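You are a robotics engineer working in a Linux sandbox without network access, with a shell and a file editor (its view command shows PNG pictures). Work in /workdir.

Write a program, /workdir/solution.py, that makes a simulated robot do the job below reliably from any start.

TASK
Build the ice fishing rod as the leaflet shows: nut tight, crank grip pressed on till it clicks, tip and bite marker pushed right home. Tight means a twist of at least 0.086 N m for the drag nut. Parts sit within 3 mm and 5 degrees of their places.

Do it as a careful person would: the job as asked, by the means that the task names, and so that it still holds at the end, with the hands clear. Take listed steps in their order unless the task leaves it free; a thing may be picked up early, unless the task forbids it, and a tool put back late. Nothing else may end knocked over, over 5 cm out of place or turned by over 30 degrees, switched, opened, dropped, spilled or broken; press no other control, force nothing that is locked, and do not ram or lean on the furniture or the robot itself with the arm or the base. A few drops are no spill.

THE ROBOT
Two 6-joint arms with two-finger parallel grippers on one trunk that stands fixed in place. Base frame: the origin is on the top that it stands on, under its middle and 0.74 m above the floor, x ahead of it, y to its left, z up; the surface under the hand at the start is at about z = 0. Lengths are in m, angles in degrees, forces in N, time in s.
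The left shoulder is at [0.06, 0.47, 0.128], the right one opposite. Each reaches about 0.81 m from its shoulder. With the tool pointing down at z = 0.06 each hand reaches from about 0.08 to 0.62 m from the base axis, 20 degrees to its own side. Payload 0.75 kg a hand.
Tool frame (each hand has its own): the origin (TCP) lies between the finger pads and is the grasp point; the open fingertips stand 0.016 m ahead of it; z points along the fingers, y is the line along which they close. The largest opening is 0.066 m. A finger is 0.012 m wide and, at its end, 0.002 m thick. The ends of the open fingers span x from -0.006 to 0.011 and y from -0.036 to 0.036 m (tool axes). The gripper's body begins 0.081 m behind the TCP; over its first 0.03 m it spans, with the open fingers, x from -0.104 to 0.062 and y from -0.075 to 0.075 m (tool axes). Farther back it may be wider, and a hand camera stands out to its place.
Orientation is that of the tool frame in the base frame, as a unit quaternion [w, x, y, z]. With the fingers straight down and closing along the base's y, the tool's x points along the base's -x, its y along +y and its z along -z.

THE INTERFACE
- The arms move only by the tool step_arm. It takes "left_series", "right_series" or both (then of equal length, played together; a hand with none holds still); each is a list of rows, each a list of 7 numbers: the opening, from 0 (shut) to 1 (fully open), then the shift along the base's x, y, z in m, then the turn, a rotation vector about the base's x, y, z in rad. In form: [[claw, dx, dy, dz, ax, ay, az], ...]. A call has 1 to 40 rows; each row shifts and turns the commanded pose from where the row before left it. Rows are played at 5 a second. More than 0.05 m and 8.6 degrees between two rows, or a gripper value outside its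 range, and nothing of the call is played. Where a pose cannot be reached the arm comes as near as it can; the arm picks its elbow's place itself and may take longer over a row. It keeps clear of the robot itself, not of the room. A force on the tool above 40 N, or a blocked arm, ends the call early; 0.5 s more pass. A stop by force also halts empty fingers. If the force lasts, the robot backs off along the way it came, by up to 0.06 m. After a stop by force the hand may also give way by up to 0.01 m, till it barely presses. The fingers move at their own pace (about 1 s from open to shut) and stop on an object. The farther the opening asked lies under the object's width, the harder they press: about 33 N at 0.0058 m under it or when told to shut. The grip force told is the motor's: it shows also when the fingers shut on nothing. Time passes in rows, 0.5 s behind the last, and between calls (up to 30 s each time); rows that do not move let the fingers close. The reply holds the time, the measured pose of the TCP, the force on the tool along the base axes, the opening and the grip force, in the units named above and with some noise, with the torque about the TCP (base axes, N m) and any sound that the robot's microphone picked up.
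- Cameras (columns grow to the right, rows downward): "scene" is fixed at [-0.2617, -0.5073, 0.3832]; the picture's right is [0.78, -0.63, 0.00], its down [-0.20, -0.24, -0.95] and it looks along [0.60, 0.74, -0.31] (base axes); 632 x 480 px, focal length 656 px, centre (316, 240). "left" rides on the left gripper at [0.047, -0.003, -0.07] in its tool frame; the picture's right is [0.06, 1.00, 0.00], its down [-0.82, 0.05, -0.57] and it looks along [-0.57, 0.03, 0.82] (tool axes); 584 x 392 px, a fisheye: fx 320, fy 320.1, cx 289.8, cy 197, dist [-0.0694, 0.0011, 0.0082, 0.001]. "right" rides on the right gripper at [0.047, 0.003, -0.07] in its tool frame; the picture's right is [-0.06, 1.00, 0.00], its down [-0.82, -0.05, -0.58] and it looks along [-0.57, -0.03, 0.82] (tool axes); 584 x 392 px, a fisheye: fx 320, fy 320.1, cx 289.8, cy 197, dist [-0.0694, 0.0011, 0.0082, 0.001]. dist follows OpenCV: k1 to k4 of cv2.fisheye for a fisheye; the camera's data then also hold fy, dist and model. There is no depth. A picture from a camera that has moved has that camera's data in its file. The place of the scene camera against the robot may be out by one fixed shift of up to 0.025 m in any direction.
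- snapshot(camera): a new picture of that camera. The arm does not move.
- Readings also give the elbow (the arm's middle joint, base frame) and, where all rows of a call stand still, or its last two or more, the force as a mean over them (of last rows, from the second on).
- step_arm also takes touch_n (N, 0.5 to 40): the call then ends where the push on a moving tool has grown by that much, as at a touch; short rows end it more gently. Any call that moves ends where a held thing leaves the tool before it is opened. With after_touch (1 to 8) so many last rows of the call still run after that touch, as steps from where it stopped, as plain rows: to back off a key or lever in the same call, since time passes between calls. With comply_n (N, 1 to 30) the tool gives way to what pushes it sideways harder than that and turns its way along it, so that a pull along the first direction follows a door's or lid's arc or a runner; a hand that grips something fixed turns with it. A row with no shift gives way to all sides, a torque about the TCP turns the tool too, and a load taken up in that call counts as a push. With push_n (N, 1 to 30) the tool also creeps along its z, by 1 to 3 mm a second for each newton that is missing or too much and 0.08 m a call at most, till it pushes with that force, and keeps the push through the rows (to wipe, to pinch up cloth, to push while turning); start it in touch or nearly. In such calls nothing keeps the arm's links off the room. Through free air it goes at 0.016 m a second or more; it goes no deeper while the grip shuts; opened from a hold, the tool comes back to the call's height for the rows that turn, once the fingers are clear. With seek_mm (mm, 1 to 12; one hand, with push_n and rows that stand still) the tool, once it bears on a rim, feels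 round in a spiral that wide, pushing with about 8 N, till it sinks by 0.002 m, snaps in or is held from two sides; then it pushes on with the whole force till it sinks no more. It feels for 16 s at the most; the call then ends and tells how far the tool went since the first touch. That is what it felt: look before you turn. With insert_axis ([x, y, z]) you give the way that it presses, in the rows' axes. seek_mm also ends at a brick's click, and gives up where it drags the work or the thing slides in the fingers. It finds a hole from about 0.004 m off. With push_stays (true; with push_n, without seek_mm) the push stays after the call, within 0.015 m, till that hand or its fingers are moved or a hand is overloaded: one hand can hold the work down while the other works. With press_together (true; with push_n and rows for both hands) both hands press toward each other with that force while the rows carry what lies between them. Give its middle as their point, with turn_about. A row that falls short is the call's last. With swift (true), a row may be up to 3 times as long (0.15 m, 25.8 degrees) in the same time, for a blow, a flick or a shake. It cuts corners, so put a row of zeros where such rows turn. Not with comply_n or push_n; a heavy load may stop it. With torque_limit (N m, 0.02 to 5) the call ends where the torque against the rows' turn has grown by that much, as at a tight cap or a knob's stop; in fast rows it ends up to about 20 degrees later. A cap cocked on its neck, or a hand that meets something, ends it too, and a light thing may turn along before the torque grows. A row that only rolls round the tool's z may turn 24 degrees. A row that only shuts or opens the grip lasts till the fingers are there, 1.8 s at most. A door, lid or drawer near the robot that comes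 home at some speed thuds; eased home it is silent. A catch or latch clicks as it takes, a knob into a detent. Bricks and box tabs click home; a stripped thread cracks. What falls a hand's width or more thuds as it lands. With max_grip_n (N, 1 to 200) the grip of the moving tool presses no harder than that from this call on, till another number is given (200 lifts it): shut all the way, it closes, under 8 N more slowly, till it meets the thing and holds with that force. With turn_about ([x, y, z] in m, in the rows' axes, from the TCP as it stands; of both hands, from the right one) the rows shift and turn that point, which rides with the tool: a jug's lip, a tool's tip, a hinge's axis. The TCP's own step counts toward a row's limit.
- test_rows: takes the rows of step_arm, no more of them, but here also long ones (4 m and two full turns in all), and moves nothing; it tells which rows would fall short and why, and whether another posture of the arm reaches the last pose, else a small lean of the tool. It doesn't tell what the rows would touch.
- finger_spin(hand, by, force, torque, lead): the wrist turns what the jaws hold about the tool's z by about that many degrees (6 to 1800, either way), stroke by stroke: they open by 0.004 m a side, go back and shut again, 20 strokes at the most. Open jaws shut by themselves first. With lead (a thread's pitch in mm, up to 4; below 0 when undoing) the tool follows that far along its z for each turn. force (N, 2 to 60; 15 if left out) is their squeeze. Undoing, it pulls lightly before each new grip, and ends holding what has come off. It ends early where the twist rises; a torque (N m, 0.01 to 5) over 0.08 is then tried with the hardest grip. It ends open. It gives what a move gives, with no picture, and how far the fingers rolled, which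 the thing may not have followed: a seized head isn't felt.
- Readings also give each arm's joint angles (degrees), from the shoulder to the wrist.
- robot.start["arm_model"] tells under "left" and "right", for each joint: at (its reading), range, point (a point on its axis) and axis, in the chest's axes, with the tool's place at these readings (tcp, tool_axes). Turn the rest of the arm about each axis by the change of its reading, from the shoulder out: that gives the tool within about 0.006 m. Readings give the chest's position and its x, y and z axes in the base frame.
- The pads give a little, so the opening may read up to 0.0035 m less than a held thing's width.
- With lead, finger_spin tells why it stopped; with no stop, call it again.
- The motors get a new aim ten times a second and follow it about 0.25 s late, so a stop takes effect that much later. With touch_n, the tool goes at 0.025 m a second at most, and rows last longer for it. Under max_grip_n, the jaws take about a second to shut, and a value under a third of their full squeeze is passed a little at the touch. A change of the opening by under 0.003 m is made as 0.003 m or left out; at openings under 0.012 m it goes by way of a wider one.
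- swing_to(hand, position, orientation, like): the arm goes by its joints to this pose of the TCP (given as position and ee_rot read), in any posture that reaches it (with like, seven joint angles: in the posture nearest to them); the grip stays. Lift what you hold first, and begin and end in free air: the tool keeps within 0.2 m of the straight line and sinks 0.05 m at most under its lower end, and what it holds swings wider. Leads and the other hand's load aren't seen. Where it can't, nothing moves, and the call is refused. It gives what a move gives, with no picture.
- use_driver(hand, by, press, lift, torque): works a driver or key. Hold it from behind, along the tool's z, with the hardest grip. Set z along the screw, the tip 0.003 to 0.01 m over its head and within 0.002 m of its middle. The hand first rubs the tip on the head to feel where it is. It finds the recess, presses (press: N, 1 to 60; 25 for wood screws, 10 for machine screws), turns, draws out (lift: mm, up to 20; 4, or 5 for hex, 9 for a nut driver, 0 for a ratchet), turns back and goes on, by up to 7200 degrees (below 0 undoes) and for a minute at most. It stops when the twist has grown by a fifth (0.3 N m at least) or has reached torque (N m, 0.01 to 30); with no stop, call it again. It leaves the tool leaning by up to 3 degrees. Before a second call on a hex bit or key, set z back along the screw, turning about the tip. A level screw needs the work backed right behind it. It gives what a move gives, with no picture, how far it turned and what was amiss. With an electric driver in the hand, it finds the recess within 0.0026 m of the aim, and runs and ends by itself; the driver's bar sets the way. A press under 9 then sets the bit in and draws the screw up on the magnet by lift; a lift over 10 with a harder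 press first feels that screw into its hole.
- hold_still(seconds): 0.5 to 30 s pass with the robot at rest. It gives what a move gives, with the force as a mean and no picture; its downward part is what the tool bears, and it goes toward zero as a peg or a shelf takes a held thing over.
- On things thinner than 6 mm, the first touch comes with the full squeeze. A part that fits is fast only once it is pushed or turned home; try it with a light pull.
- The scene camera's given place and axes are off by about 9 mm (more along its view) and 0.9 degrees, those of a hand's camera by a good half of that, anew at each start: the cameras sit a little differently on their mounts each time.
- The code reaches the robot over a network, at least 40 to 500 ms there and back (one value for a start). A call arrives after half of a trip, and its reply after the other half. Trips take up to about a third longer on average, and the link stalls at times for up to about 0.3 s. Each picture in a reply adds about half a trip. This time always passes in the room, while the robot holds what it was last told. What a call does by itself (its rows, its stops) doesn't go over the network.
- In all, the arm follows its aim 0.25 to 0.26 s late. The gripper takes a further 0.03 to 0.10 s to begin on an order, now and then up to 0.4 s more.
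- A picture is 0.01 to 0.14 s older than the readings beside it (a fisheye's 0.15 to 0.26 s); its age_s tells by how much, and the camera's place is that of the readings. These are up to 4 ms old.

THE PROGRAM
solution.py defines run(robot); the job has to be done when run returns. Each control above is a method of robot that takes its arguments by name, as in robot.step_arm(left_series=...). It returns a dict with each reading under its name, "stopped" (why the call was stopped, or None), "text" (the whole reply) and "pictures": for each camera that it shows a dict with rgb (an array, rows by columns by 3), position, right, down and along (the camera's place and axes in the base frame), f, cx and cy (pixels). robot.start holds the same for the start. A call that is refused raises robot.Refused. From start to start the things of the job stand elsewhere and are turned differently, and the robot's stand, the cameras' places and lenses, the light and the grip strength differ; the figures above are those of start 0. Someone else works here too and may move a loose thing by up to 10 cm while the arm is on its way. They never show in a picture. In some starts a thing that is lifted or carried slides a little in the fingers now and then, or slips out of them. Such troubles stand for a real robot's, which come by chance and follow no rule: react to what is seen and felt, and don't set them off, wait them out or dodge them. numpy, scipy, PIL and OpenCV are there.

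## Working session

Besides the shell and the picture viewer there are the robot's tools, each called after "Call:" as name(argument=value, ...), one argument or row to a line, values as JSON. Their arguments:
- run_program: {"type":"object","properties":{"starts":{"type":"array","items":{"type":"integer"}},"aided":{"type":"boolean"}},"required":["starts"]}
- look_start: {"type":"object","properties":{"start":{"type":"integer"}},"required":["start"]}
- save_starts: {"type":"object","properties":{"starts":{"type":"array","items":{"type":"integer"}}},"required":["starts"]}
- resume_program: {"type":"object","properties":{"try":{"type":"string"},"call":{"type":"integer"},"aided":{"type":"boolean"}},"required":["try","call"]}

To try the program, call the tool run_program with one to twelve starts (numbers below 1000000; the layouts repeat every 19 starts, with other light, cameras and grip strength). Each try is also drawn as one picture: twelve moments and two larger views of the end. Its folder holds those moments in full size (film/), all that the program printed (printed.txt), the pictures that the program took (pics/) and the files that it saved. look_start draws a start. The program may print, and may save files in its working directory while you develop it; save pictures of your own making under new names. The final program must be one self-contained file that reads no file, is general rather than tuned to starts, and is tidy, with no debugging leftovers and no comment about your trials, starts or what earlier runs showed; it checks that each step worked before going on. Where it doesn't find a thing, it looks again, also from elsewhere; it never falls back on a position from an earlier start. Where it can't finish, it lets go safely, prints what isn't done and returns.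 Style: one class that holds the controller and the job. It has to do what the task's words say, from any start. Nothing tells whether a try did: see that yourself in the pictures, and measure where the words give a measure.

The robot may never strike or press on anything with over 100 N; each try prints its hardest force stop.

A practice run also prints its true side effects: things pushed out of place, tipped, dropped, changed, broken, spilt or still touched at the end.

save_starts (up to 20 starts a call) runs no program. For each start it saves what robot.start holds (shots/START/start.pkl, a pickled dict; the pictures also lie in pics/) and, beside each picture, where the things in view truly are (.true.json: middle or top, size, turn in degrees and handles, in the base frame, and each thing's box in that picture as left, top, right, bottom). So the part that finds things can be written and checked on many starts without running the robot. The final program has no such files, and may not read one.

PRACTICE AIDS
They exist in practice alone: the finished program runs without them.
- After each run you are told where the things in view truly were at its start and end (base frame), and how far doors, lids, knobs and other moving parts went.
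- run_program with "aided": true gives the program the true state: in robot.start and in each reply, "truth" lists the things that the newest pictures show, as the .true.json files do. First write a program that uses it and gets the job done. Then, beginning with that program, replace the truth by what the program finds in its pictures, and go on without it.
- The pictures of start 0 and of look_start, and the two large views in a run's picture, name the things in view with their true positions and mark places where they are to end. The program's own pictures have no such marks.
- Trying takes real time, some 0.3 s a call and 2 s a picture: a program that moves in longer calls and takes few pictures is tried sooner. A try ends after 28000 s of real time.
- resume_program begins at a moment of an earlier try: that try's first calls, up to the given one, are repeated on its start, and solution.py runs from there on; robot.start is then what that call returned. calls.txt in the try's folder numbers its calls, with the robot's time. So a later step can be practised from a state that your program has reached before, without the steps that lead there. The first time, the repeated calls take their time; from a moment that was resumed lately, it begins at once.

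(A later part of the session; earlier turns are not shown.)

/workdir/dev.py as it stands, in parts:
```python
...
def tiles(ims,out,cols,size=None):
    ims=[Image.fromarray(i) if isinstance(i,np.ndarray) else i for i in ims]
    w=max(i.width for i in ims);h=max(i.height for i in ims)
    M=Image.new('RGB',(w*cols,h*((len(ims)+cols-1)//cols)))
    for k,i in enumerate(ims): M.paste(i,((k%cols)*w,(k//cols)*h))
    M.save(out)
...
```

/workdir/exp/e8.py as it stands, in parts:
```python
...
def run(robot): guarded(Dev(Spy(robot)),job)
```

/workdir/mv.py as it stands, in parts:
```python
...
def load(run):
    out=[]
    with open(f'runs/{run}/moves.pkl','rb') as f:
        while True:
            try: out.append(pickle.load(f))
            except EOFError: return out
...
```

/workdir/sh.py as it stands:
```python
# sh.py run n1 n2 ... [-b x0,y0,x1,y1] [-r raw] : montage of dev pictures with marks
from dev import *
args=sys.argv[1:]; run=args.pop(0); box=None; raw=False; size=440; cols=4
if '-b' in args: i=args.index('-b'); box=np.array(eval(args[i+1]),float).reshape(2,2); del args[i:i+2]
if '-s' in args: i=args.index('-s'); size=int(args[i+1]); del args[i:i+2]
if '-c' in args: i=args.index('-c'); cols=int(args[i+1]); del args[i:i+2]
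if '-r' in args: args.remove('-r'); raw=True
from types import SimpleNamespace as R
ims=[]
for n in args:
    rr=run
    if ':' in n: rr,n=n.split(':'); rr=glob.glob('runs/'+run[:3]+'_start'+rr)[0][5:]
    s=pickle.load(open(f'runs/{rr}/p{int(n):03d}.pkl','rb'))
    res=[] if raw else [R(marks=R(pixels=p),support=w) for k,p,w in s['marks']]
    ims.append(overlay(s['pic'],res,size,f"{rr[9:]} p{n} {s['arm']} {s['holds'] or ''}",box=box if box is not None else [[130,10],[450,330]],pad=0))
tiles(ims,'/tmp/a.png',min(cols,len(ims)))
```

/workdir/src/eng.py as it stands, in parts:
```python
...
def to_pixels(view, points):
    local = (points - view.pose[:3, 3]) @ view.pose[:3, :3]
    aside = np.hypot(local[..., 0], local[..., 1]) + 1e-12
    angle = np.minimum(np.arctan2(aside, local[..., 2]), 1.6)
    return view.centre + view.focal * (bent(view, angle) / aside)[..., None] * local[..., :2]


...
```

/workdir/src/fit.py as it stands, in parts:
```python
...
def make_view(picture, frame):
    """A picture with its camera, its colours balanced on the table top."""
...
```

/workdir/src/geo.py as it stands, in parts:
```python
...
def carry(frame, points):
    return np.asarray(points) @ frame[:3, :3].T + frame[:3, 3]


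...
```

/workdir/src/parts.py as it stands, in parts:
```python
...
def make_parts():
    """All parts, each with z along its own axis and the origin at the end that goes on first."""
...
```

View /tmp/a.png

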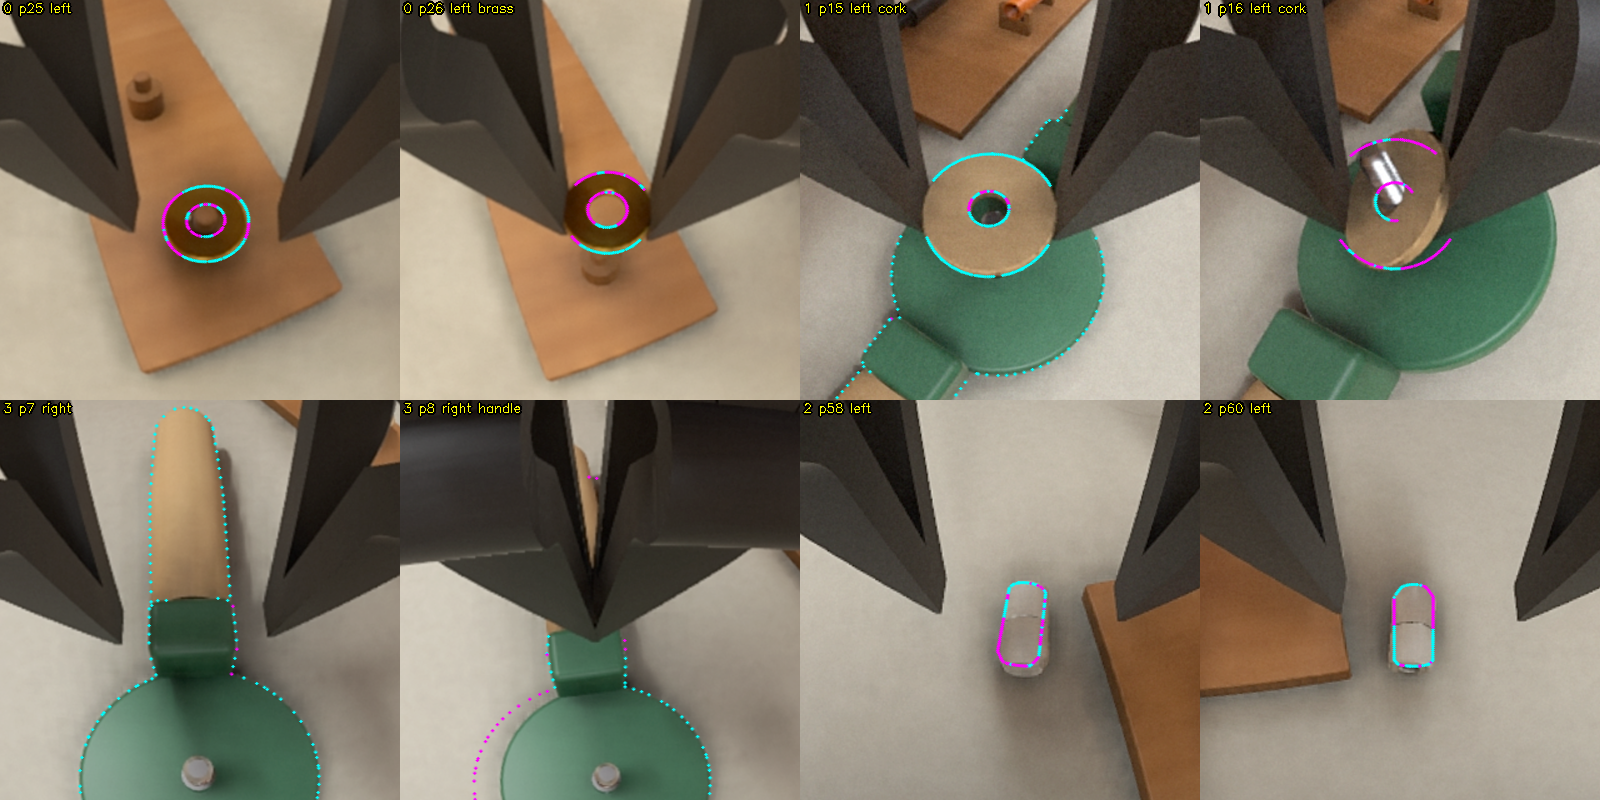

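```bash
cd /workdir; python sh.py 018_start2 57 58 59 60 6:53 6:54 6:55 6:56 -r -s 400 -b 220,130,400,310
```

```text
(no output)
```

View /tmp/a.png

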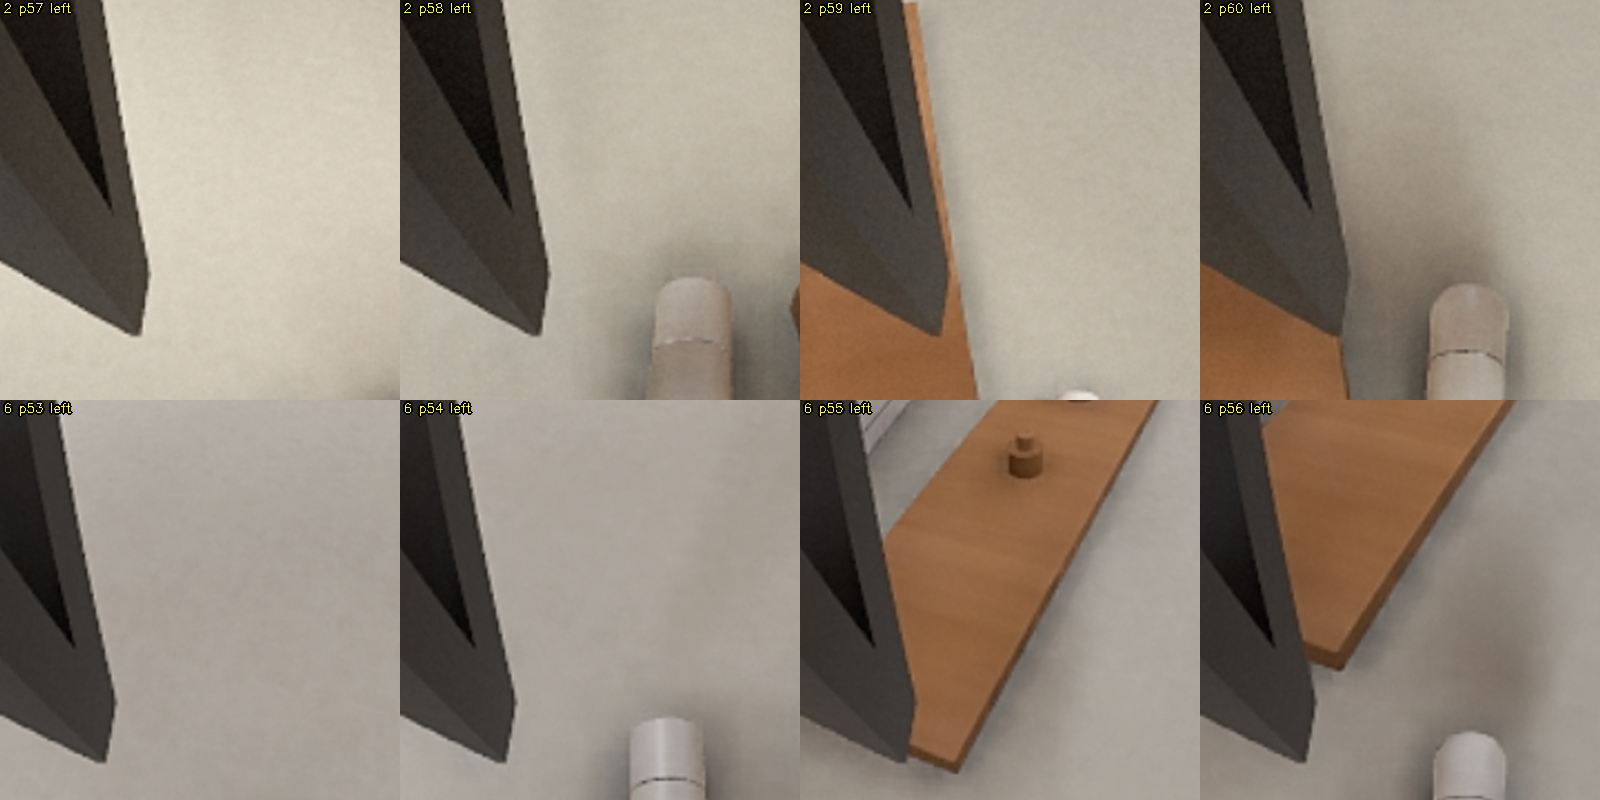

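```bash
cd /workdir; python sh.py 018_start2 57 58 59 60 6:53 6:54 6:55 6:56 -r -s 330 -b 270,250,410,390
```

```text
(no output)
```

View /tmp/a.png

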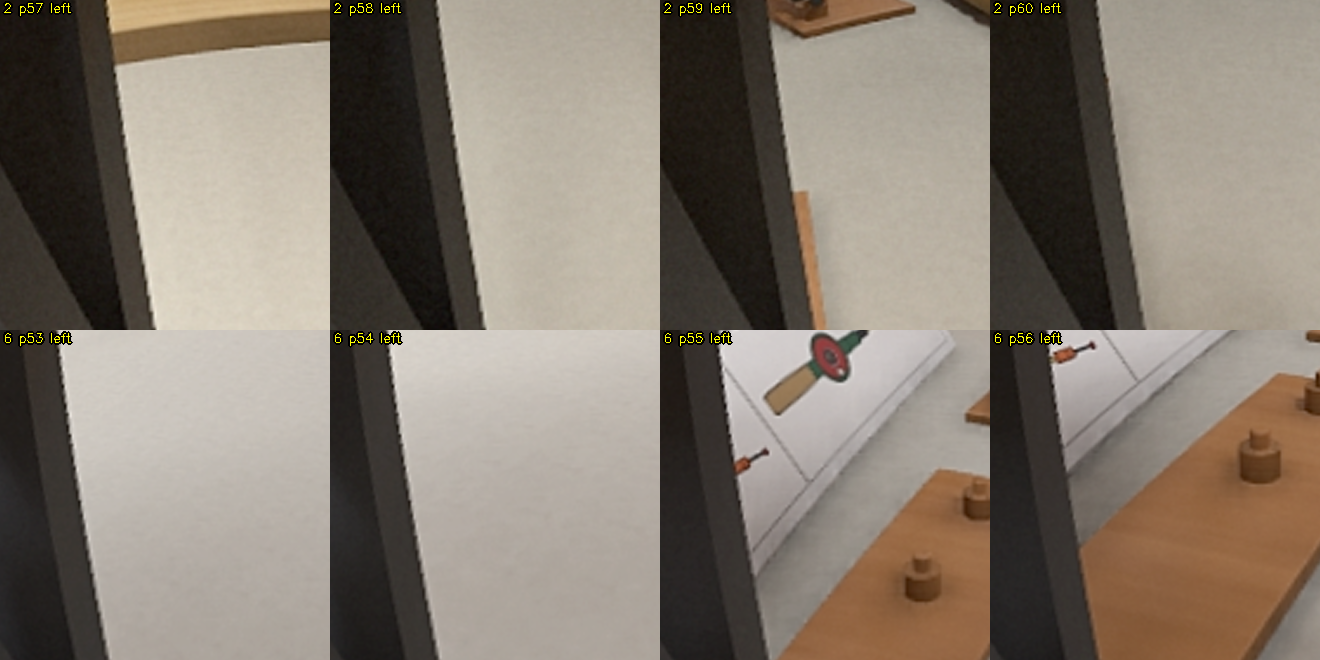

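```bash
cd /workdir; grep -n -A14 "def overlay" dev.py; cat > sh2.py <<'E'
# sh2.py run part n1 n2 ... : crops round a part's believed place
from dev import *
args=sys.argv[1:]; run=args.pop(0); name=args.pop(0); half=45; size=330; cols=4; marks=False
if '-h' in args: i=args.index('-h'); half=int(args[i+1]); del args[i:i+2]
if '-s' in args: i=args.index('-s'); size=int(args[i+1]); del args[i:i+2]
if '-c' in args: i=args.index('-c'); cols=int(args[i+1]); del args[i:i+2]
if '-m' in args: args.remove('-m'); marks=True
P=make_parts(); ims=[]
for n in args:
    rr=run
    if ':' in n: rr,n=n.split(':'); rr=glob.glob('runs/'+run[:3]+'_start'+rr)[0][5:]
    s=pickle.load(open(f'runs/{rr}/p{int(n):03d}.pkl','rb'))
    v=make_view(s['pic'],s['tool']@s['mount']); m=[p for k,p,w in s['marks'] if k==name]
    c=m[0].mean(0) if m else to_pixels(v,carry(s['frames'][name],P[name].middle))
    k=size/(2*half); M=np.array([[k,0,size/2-k*c[0]],[0,k,size/2-k*c[1]]]); im=cv2.warpAffine(np.ascontiguousarray(s['pic']['rgb']),M,(size,size),flags=cv2.INTER_CUBIC)
    if marks:
        for kk,p,w in s['marks']:
            for q,ww in zip(p@M[:,:2].T+M[:,2],w): cv2.circle(im,tuple(int(x) for x in q),1,(0,255,255) if ww>0.4 else (255,0,255),-1)
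    cv2.putText(im,f"{rr[9:]} p{n}",(3,12),0,0.45,(255,255,0)); ims.append(im)
tiles(ims,'/tmp/a.png',min(cols,len(ims)))
E
head -12 dev.py; python sh2.py 018_start2 crank 57 58 59 60 6:53 6:54 6:55 6:56
```

```text
23:def overlay(pic,results,size=440,label='',pad=12,box=None):
24-    P=np.vstack([r.marks.pixels for r in results if hasattr(r,'marks')] or [np.array([[0,0],[583,391]])]) if box is None else np.array(box,float)
25-    c=(P.min(0)+P.max(0))/2; h=(P.max(0)-P.min(0)).max()/2+pad; s=size/(2*h)
26-    M=np.array([[s,0,size/2-s*c[0]],[0,s,size/2-s*c[1]]])
27-    im=cv2.warpAffine((255*(pic['rgb']/255.)**0.8).astype(np.uint8),M,(size,size),flags=cv2.INTER_CUBIC)
28-    for r in results:
29-        if not hasattr(r,'marks'): continue
30-        for p,w in zip(r.marks.pixels,r.support):
31-            q=s*(p-c)+size/2
32-            cv2.circle(im,(int(q[0]*16),int(q[1]*16)),16,(0,255,255) if w>0.4 else (255,0,255),-1,cv2.LINE_AA,4)
33-    im=np.ascontiguousarray(im[::-1,::-1])
34-    cv2.putText(im,label,(3,12),cv2.FONT_HERSHEY_SIMPLEX,0.42,(0,0,0),3); cv2.putText(im,label,(3,12),cv2.FONT_HERSHEY_SIMPLEX,0.42,(255,255,0),1)
35-    return im
36-def truth_frame(name,t,g):
37-    rot_z,rot_y,pose,DEG=g['rot_z'],g['rot_y'],g['pose'],g['DEG']
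import pickle,glob,sys,json,time
import numpy as np, cv2
from PIL import Image, ImageDraw
np.set_printoptions(suppress=True,linewidth=200,precision=3)
def load_src(*names):
    g=sys._getframe(1).f_globals
    for n in names: exec(compile(open('/workdir/src/'+n+'.py').read(),n,'exec'),g)
def quat_pose(r,h):
    from scipy.spatial.transform import Rotation
    w,x,y,z=r[h+'_ee_rot']; T=np.eye(4); T[:3,:3]=Rotation.from_quat([x,y,z,w]).as_matrix(); T[:3,3]=r[h+'_position']; return T
def tiles(ims,out,cols,size=None):
    ims=[Image.fromarray(i) if isinstance(i,np.ndarray) else i for i in ims]Traceback (most recent call last):
  File "/workdir/sh2.py", line 8, in <module>
    P=make_parts(); ims=[]
      ^^^^^^^^^^
NameError: name 'make_parts' is not defined
```

View /tmp/a.png

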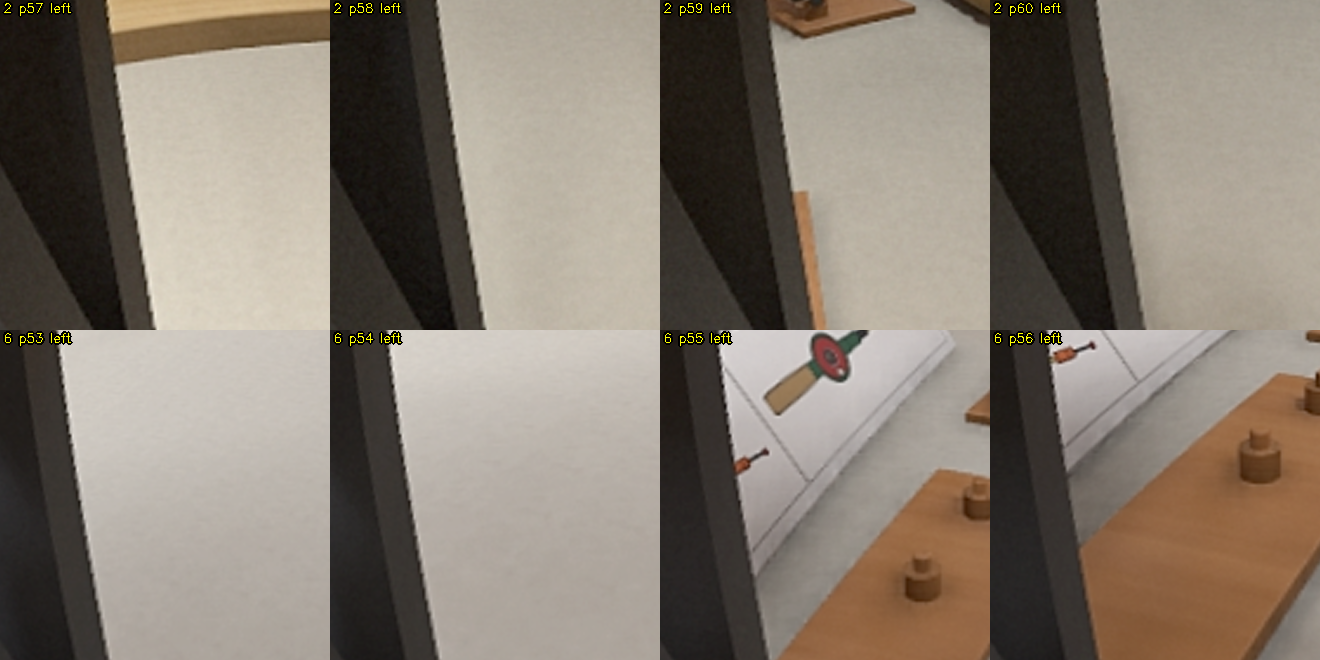

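```bash
cd /workdir && ls && wc -l src/*.py && cat mk.sh && cat src/geo.py src/eng.py src/pal.py src/fit.py
```

```text
__pycache__
an1.py
an2.py
ba.py
ba_finger.py
crop.py
dev.py
devv.py
err.py
err2.py
exp
kin0.py
lib0.py
m2.py
mk.sh
mont.py
mv.py
pics
runs
sh.py
sh2.py
shots
solution.py
src
start0
stats.py
t_det.py
tab.py
  116 src/arm0.py
  371 src/ctl.py
  140 src/eng.py
   38 src/fing.py
  109 src/fit.py
   71 src/geo.py
  341 src/job.py
   58 src/kin.py
   13 src/pal.py
  170 src/parts.py
   81 src/wrap.py
 1508 total
#!/bin/bash
# mk.sh [experiment file]: builds solution.py
cd /workdir
cat src/geo.py src/eng.py src/pal.py src/fit.py src/fing.py src/kin.py src/parts.py src/ctl.py src/job.py > solution.py
if [ -n "$1" ]; then cat src/wrap.py "$1" >> solution.py; fi
python -m py_compile solution.py && wc -l solution.py
from types import SimpleNamespace as Record

import cv2
import numpy as np
from scipy.ndimage import percentile_filter
from scipy.spatial import ConvexHull
from scipy.spatial.transform import Rotation

MM, DEG = 0.001, np.pi / 180
UP = np.array([0.0, 0.0, 1.0])


# ---------------------------------------------------------------- geometry

def turn(vector):
    return Rotation.from_rotvec(vector).as_matrix()


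def turn_vector(matrix):
    return Rotation.from_matrix(matrix).as_rotvec()


def rot_x(angle):
    c, s = np.cos(angle), np.sin(angle)
    return np.array([[1, 0, 0], [0, c, -s], [0, s, c]])


def rot_y(angle):
    c, s = np.cos(angle), np.sin(angle)
    return np.array([[c, 0, s], [0, 1, 0], [-s, 0, c]])


def rot_z(angle):
    c, s = np.cos(angle), np.sin(angle)
    return np.array([[c, -s, 0], [s, c, 0], [0, 0, 1]])


def pose(rotation=np.eye(3), position=(0, 0, 0)):
    frame = np.eye(4)
    frame[:3, :3], frame[:3, 3] = rotation, position
    return frame


def offset(x=0.0, y=0.0, z=0.0):
    return pose(position=(x, y, z))


def inverse(frame):
    return pose(frame[:3, :3].T, -frame[:3, :3].T @ frame[:3, 3])


def carry(frame, points):
    return np.asarray(points) @ frame[:3, :3].T + frame[:3, 3]


def unit(vectors):
    return vectors / (np.linalg.norm(vectors, axis=-1, keepdims=True) + 1e-12)


def heading(vector):
    return np.arctan2(vector[1], vector[0])


def wrap(angle):
    return (angle + np.pi) % (2 * np.pi) - np.pi


def swing(start, end):
    """The shortest rotation that takes one direction to another."""
    normal = np.cross(start, end)
    return turn(unit(normal) * np.arctan2(np.linalg.norm(normal), np.dot(start, end)))


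# ---------------------------------------------------------------- shapes

def solid(colour, points):
    """A convex piece: its corners, its faces' planes, and its edges with the faces that meet there."""
    points = np.asarray(points, float)
    hull = ConvexHull(points)
    _, first, face = np.unique(hull.equations.round(5) + 0.0, axis=0, return_index=True, return_inverse=True)
    face = face.ravel()
    own, corner = np.divmod(np.arange(3 * len(face)), 3)
    other = hull.neighbors[own, corner]
    keep = (own < other) & (face[own] != face[other])
    edges = np.c_[hull.simplices[own, (corner + 1) % 3], hull.simplices[own, (corner + 2) % 3]]
    middle = (points.min(0) + points.max(0)) / 2
    return Record(colour=colour, points=points, planes=hull.equations[first], edges=edges[keep],
                  faces=np.c_[face[own], face[other]][keep], middle=middle,
                  radius=np.linalg.norm(points - middle, axis=1).max())


def lathe(colour, profile, frame=np.eye(4), sides=36):
    """A round piece about the frame's z, from (height, radius) pairs in mm."""
    angles = np.arange(sides) * 2 * np.pi / sides
    points = [(r * np.cos(a), r * np.sin(a), z) for z, r in profile for a in angles]
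    return solid(colour, carry(frame, np.array(points) * MM))


def block(colour, low, high, bevel=0.0):
    """A box between two corners in mm, with bevelled edges."""
    middle, half = np.add(low, high) / 2, np.subtract(high, low) / 2
    signs = np.array([(x, y, z) for x in (-1, 1) for y in (-1, 1) for z in (-1, 1)])
    return solid(colour, np.vstack([middle + signs * (half - bevel * (1 - e)) for e in np.eye(3)]) * MM)


def skin(solids, spacing=0.012):
    """Points along the edges of solids, about that far apart."""
    points = []
    for piece in solids:
        dense = np.vstack([np.linspace(*ends, int(np.linalg.norm(ends[1] - ends[0]) / spacing) + 2)
                           for ends in piece.points[piece.edges]])
        points.append(dense[np.unique((2 * dense / spacing).round(), axis=0, return_index=True)[1]])
    return np.vstack(points)


def distance_to(pieces, points, margins=0.0, limit=0.04):
    """The least distance from points to the (solid, frame) pieces beyond each point's margin, up to a limit."""
    margins = np.broadcast_to(margins, len(points))
    for piece, frame in pieces:
        near = np.linalg.norm(points - carry(frame, piece.middle), axis=1) < piece.radius + limit + margins
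        if near.any():
            beyond = carry(inverse(frame), points[near]) @ piece.planes[:, :3].T + piece.planes[:, 3]
            limit = min(limit, (beyond.max(1) - margins[near]).min())
    return limit


# ---------------------------------------------------------------- cameras

def bent(view, angle):
    k, square = view.dist, angle * angle
    return angle * (1 + square * (k[0] + square * (k[1] + square * (k[2] + square * k[3]))))


def to_pixels(view, points):
    local = (points - view.pose[:3, 3]) @ view.pose[:3, :3]
    aside = np.hypot(local[..., 0], local[..., 1]) + 1e-12
    angle = np.minimum(np.arctan2(aside, local[..., 2]), 1.6)
    return view.centre + view.focal * (bent(view, angle) / aside)[..., None] * local[..., :2]


def to_rays(view, pixels):
    flat = (np.asarray(pixels, float) - view.centre) / view.focal
    table = np.linspace(0, 1.6, 800)
    angle = np.interp(np.linalg.norm(flat, axis=-1), bent(view, table), table)[..., None]
    return np.concatenate([unit(flat) * np.sin(angle), np.cos(angle)], -1) @ view.pose[:3, :3].T


def to_level(view, pixels, height):
    """Where the pixels' rays meet the level plane at that height."""
    rays, eye = to_rays(view, pixels), view.pose[:3, 3]
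    return eye + rays * ((height - eye[2]) / np.minimum(rays[..., 2], -0.05))[..., None]


def sample(image, pixels):
    pixels = pixels.astype(np.float32)
    return cv2.remap(image, pixels[..., 0], pixels[..., 1], cv2.INTER_LINEAR, borderMode=cv2.BORDER_REPLICATE)


def first_hit(eye, rays, pieces):
    """For each ray, the number of the first of the (solid, frame) pieces that it meets, or -1, and how far."""
    which, depth = np.full(len(rays), -1), np.full(len(rays), np.inf)
    for number, (piece, frame) in enumerate(pieces):
        start, ways = carry(inverse(frame), eye), rays @ frame[:3, :3]
        toward = piece.middle - start
        near = np.flatnonzero(toward @ toward - np.maximum(ways @ toward, 0) ** 2 < piece.radius ** 2)
        slope = ways[near] @ piece.planes[:, :3].T
        meet = -(piece.planes[:, :3] @ start + piece.planes[:, 3]) / np.where(slope == 0, 1e-12, slope)
        enter = np.where(slope < 0, meet, 0).max(1)
        hit = (enter < np.where(slope >= 0, meet, np.inf).min(1)) & (enter < depth[near])
        which[near[hit]], depth[near[hit]] = number, enter[hit]
    return which, depth


def outline(view, solids, frame, others=(), count=260):
    """Points on the visible colour borders of a part, with their outward normals in the picture."""
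    eye = view.pose[:3, 3]
    local_eye = carry(inverse(frame), eye)
    starts, ends, owners = [], [], []
    for number, piece in enumerate(solids):
        if piece.colour:
            front = piece.planes[:, :3] @ local_eye + piece.planes[:, 3] > 0
            edges = piece.edges[front[piece.faces[:, 0]] != front[piece.faces[:, 1]]]
            starts.append(piece.points[edges[:, 0]])
            ends.append(piece.points[edges[:, 1]])
            owners.append(np.full(len(edges), number))
    starts, ends, owners = np.vstack(starts), np.vstack(ends), np.concatenate(owners)
    lengths = np.linalg.norm(unit(starts - local_eye) - unit(ends - local_eye), axis=1) * view.focal[0]
    total = np.cumsum(lengths)
    spacing = max(total[-1] / count, 1.5)
    along = np.arange(spacing / 2, total[-1], spacing)
    edge = np.searchsorted(total, along)
    share = ((total[edge] - along) / lengths[edge])[:, None]
    points, owner = ends[edge] + share * (starts[edge] - ends[edge]), owners[edge]
    out = unit(np.cross(starts[edge] - local_eye, ends[edge] - local_eye))
    middles = np.array([piece.middle for piece in solids])[owner]
    out *= np.sign(np.sum(out * (points - middles), 1))[:, None]
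    pixels = to_pixels(view, carry(frame, points))
    tangent = unit(to_pixels(view, carry(frame, points + 1e-5 * unit(ends[edge] - starts[edge]))) - pixels)
    normals = tangent[:, ::-1] * (1, -1)
    normals *= np.sign(np.sum(normals * (to_pixels(view, carry(frame, points + 1e-5 * out)) - pixels), 1))[:, None]
    pieces = [(piece, frame) for piece in solids] + list(others)
    colours = np.array([piece.colour or '' for piece, _ in pieces] + ['open'])
    inner, _ = first_hit(eye, to_rays(view, pixels - 1.5 * normals), pieces)
    outer, behind = first_hit(eye, to_rays(view, pixels + 1.5 * normals), pieces)
    distance = np.linalg.norm(points - local_eye, axis=1)
    keep = (colours[inner] == colours[owner]) & (inner < len(solids)) & (colours[outer] != colours[owner])
    keep &= (behind > distance - MM) & (colours[outer] != '')
    wanted = colours[owner[keep]]
    keep &= sample(view.free, pixels[None])[0] > 0.99
    return Record(points=points[keep], pixels=pixels[keep], normals=normals[keep], owner=owner[keep],
                  inside=colours[owner[keep]], outside=colours[outer[keep]], wanted=wanted)
CONTRAST = np.array([[0.33, 1.0, 0.0], [0.34, -1.0, -1.0], [0.33, 0.0, 1.0]])
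FAINT = 0.015
PALETTE = {  # usual tone and its spread
    'green': ((-0.85, -0.44, -0.21), (0.55, 0.14, 0.09)),
    'red': ((-0.7, 0.88, -0.02), (0.6, 0.26, 0.11)),
    'black': ((-1.45, 0.02, 0.03), (0.33, 0.12, 0.12)),
    'cork': ((-0.3, 0.19, -0.29), (0.4, 0.05, 0.075)),
    'brass': ((-0.75, 0.25, -0.9), (0.5, 0.09, 0.2)),
    'yellow': ((-0.3, 0.08, -0.87), (0.35, 0.07, 0.2)),
    'orange': ((-0.65, 0.66, -0.78), (0.45, 0.11, 0.2)),
    'white': ((0.3, 0.01, 0.025), (0.3, 0.05, 0.05)),
    'wood': ((-0.6, 0.35, -0.35), (0.35, 0.06, 0.08)),
}


# ---------------------------------------------------------------- seeing

def tones(rgb):
    """Log brightness, and log red and blue against green."""
    logs = np.log(np.maximum(rgb, 0) + 0.06)
    return np.stack([logs.mean(-1), logs[..., 0] - logs[..., 1], logs[..., 2] - logs[..., 1]], -1)


def unlike(colour, tone):
    """How far tones lie from a colour of the palette, in its spreads."""
    usual, spread = PALETTE[colour]
    return np.linalg.norm((tone - usual) / spread, axis=-1)


def borders_on(colour, own, beyond):
    """How well two tones pass for that colour and for something else next to it, from 0 to 1."""
    near, far = unlike(colour, own), unlike(colour, beyond)
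    return np.exp(-0.5 * np.maximum(near - 2, 0) ** 2) * np.clip(0.15 + (far - near) / 0.8, 0.05, 1)


def make_view(picture, frame):
    """A picture with its camera, its colours balanced on the table top."""
    rgb = cv2.GaussianBlur(picture['rgb'].astype(np.float32) / 255, (0, 0), 0.6)
    some = rgb[::3, ::3].reshape(-1, 3)
    light, red, blue = tones(some).T
    plain = (light > np.percentile(light, 95) - 0.55) & (red < 0.22) & (red > -0.1) & (blue > -0.3)
    white = np.median(some[plain] if plain.sum() > 100 else some, axis=0)
    view = Record(rgb=rgb / white, pose=frame, dist=picture['dist'], centre=np.array([picture['cx'], picture['cy']]),
                  focal=np.array([picture['f'], picture['fy']]), maps={})
    rows, columns = np.indices(rgb.shape[:2])
    inside = np.hypot(columns - view.centre[0], rows - view.centre[1]) < 0.95 * view.focal[0]
    view.free = np.pad(inside[3:-3, 3:-3], 3).astype(np.float32)
    return view


def find_borders(view, marks, reach):
    """Look along each mark's normal for its colour border: how far out it lies, and how clear it is."""
    steps = np.arange(-reach - 3, reach + 3.01, 0.5)
    line = marks.pixels[:, None] + steps[:, None] * marks.normals[:, None]
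    aside = (marks.normals[:, ::-1] * (1, -1))[:, None]
    colours = sum(sample(view.rgb, line + k * aside) for k in (-1, 0, 1)) / 3
    tone = tones(colours)
    inner, outer = (tone[:, :-12] + tone[:, 2:-10]) / 2, (tone[:, 10:-2] + tone[:, 12:]) / 2
    fits = np.ones(inner.shape[:2])
    known = np.isin(marks.inside, list(PALETTE))
    for colour in PALETTE:
        for rows, own, beyond in ((marks.inside == colour, inner, outer), ((marks.outside == colour) & ~known, outer, inner)):
            if rows.any():
                fits[rows] = borders_on(colour, own[rows], beyond[rows])
    slope = np.linalg.norm((colours[:, 7:-5] - colours[:, 5:-7]) @ CONTRAST, axis=-1)
    slope /= np.sqrt(colours[:, 6:-6].mean(-1) + 0.15)
    peak = np.zeros(slope.shape, bool)
    peak[:, 1:-1] = (slope[:, 1:-1] >= slope[:, :-2]) & (slope[:, 1:-1] > slope[:, 2:])
    clear = peak * fits * slope ** 2 / (slope ** 2 + FAINT ** 2)
    best = np.argmax(clear * np.sqrt(slope) / (1 + 0.5 * (steps[6:-6] / reach) ** 2), 1).clip(1, slope.shape[1] - 2)
    rows = np.arange(len(best))
    before, at, after = (slope[rows, best + k] for k in (-1, 0, 1))
    between = np.clip((before - after) / (2 * (before - 2 * at + after) - 1e-9), -1, 1)
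    return steps[6:-6][best] + 0.5 * between, clear[rows, best]


def pixel_slopes(view, marks, frame, centre):
    """How far each mark moves along its normal with a shift of the part and a turn about the centre."""
    points = carry(frame, marks.points)
    moved = np.stack([to_pixels(view, points + 1e-6 * e) for e in np.eye(3)], 1) - to_pixels(view, points)[:, None]
    slopes = np.sum(moved * marks.normals[:, None], -1) / 1e-6
    return np.c_[slopes, np.cross(points - centre, slopes)]


def change(frame, step, centre):
    """The frame turned about the centre and shifted."""
    rotation = turn(step[3:])
    return pose(rotation, centre + step[:3] - rotation @ centre) @ frame


def difference(frame, other, middle):
    """The shift of the part's middle and the turn that lead from the other frame to this one."""
    return np.r_[carry(frame, middle) - carry(other, middle), turn_vector(frame[:3, :3] @ other[:3, :3].T)]


def fit(view, part, frame, prior, firmness, others=(), reaches=(8, 5, 3, 2, 2)):
    """Move a part's frame till its outline lies on the picture's borders, held by a prior of that information."""
    for reach in reaches:
        marks = outline(view, part.solids, frame, others)
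        if len(marks.points) < 12:
            return Record(frame=frame, score=0.0, seen=0.0, information=np.zeros((6, 6)))
        gaps, clear = find_borders(view, marks, reach)
        centre = carry(frame, part.middle)
        slopes = pixel_slopes(view, marks, frame, centre)
        drift, step = difference(frame, prior, part.middle), np.zeros(6)
        for width in np.geomspace(reach, max(0.25 * reach, 0.7), 5):
            weights = clear / (1 + ((gaps - slopes @ step) / width) ** 2) ** 2 / (0.6 + 0.35 * reach) ** 2
            information = slopes.T @ (weights[:, None] * slopes)
            step = np.linalg.solve(information + firmness, slopes.T @ (weights * gaps) - firmness @ drift)
        frame = change(frame, step, centre)
    support = clear * np.exp(-0.5 * (gaps - slopes @ step) ** 2)
    return Record(frame=frame, score=support.mean(), seen=len(gaps) / len(marks.wanted), information=information,
                  pull=firmness @ (drift + step), marks=marks, support=support)


def firm(shift, tilt, spin, axis=UP, rise=None):
    """The information of a prior from its spreads: across and along an axis, against and about it."""
    along = np.outer(axis, axis)
    information = np.zeros((6, 6))
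    information[:3, :3] = (np.eye(3) - along) / shift ** 2 + along / (rise or shift) ** 2
    information[3:, 3:] = (np.eye(3) - along) / tilt ** 2 + along / spin ** 2
    return information
```

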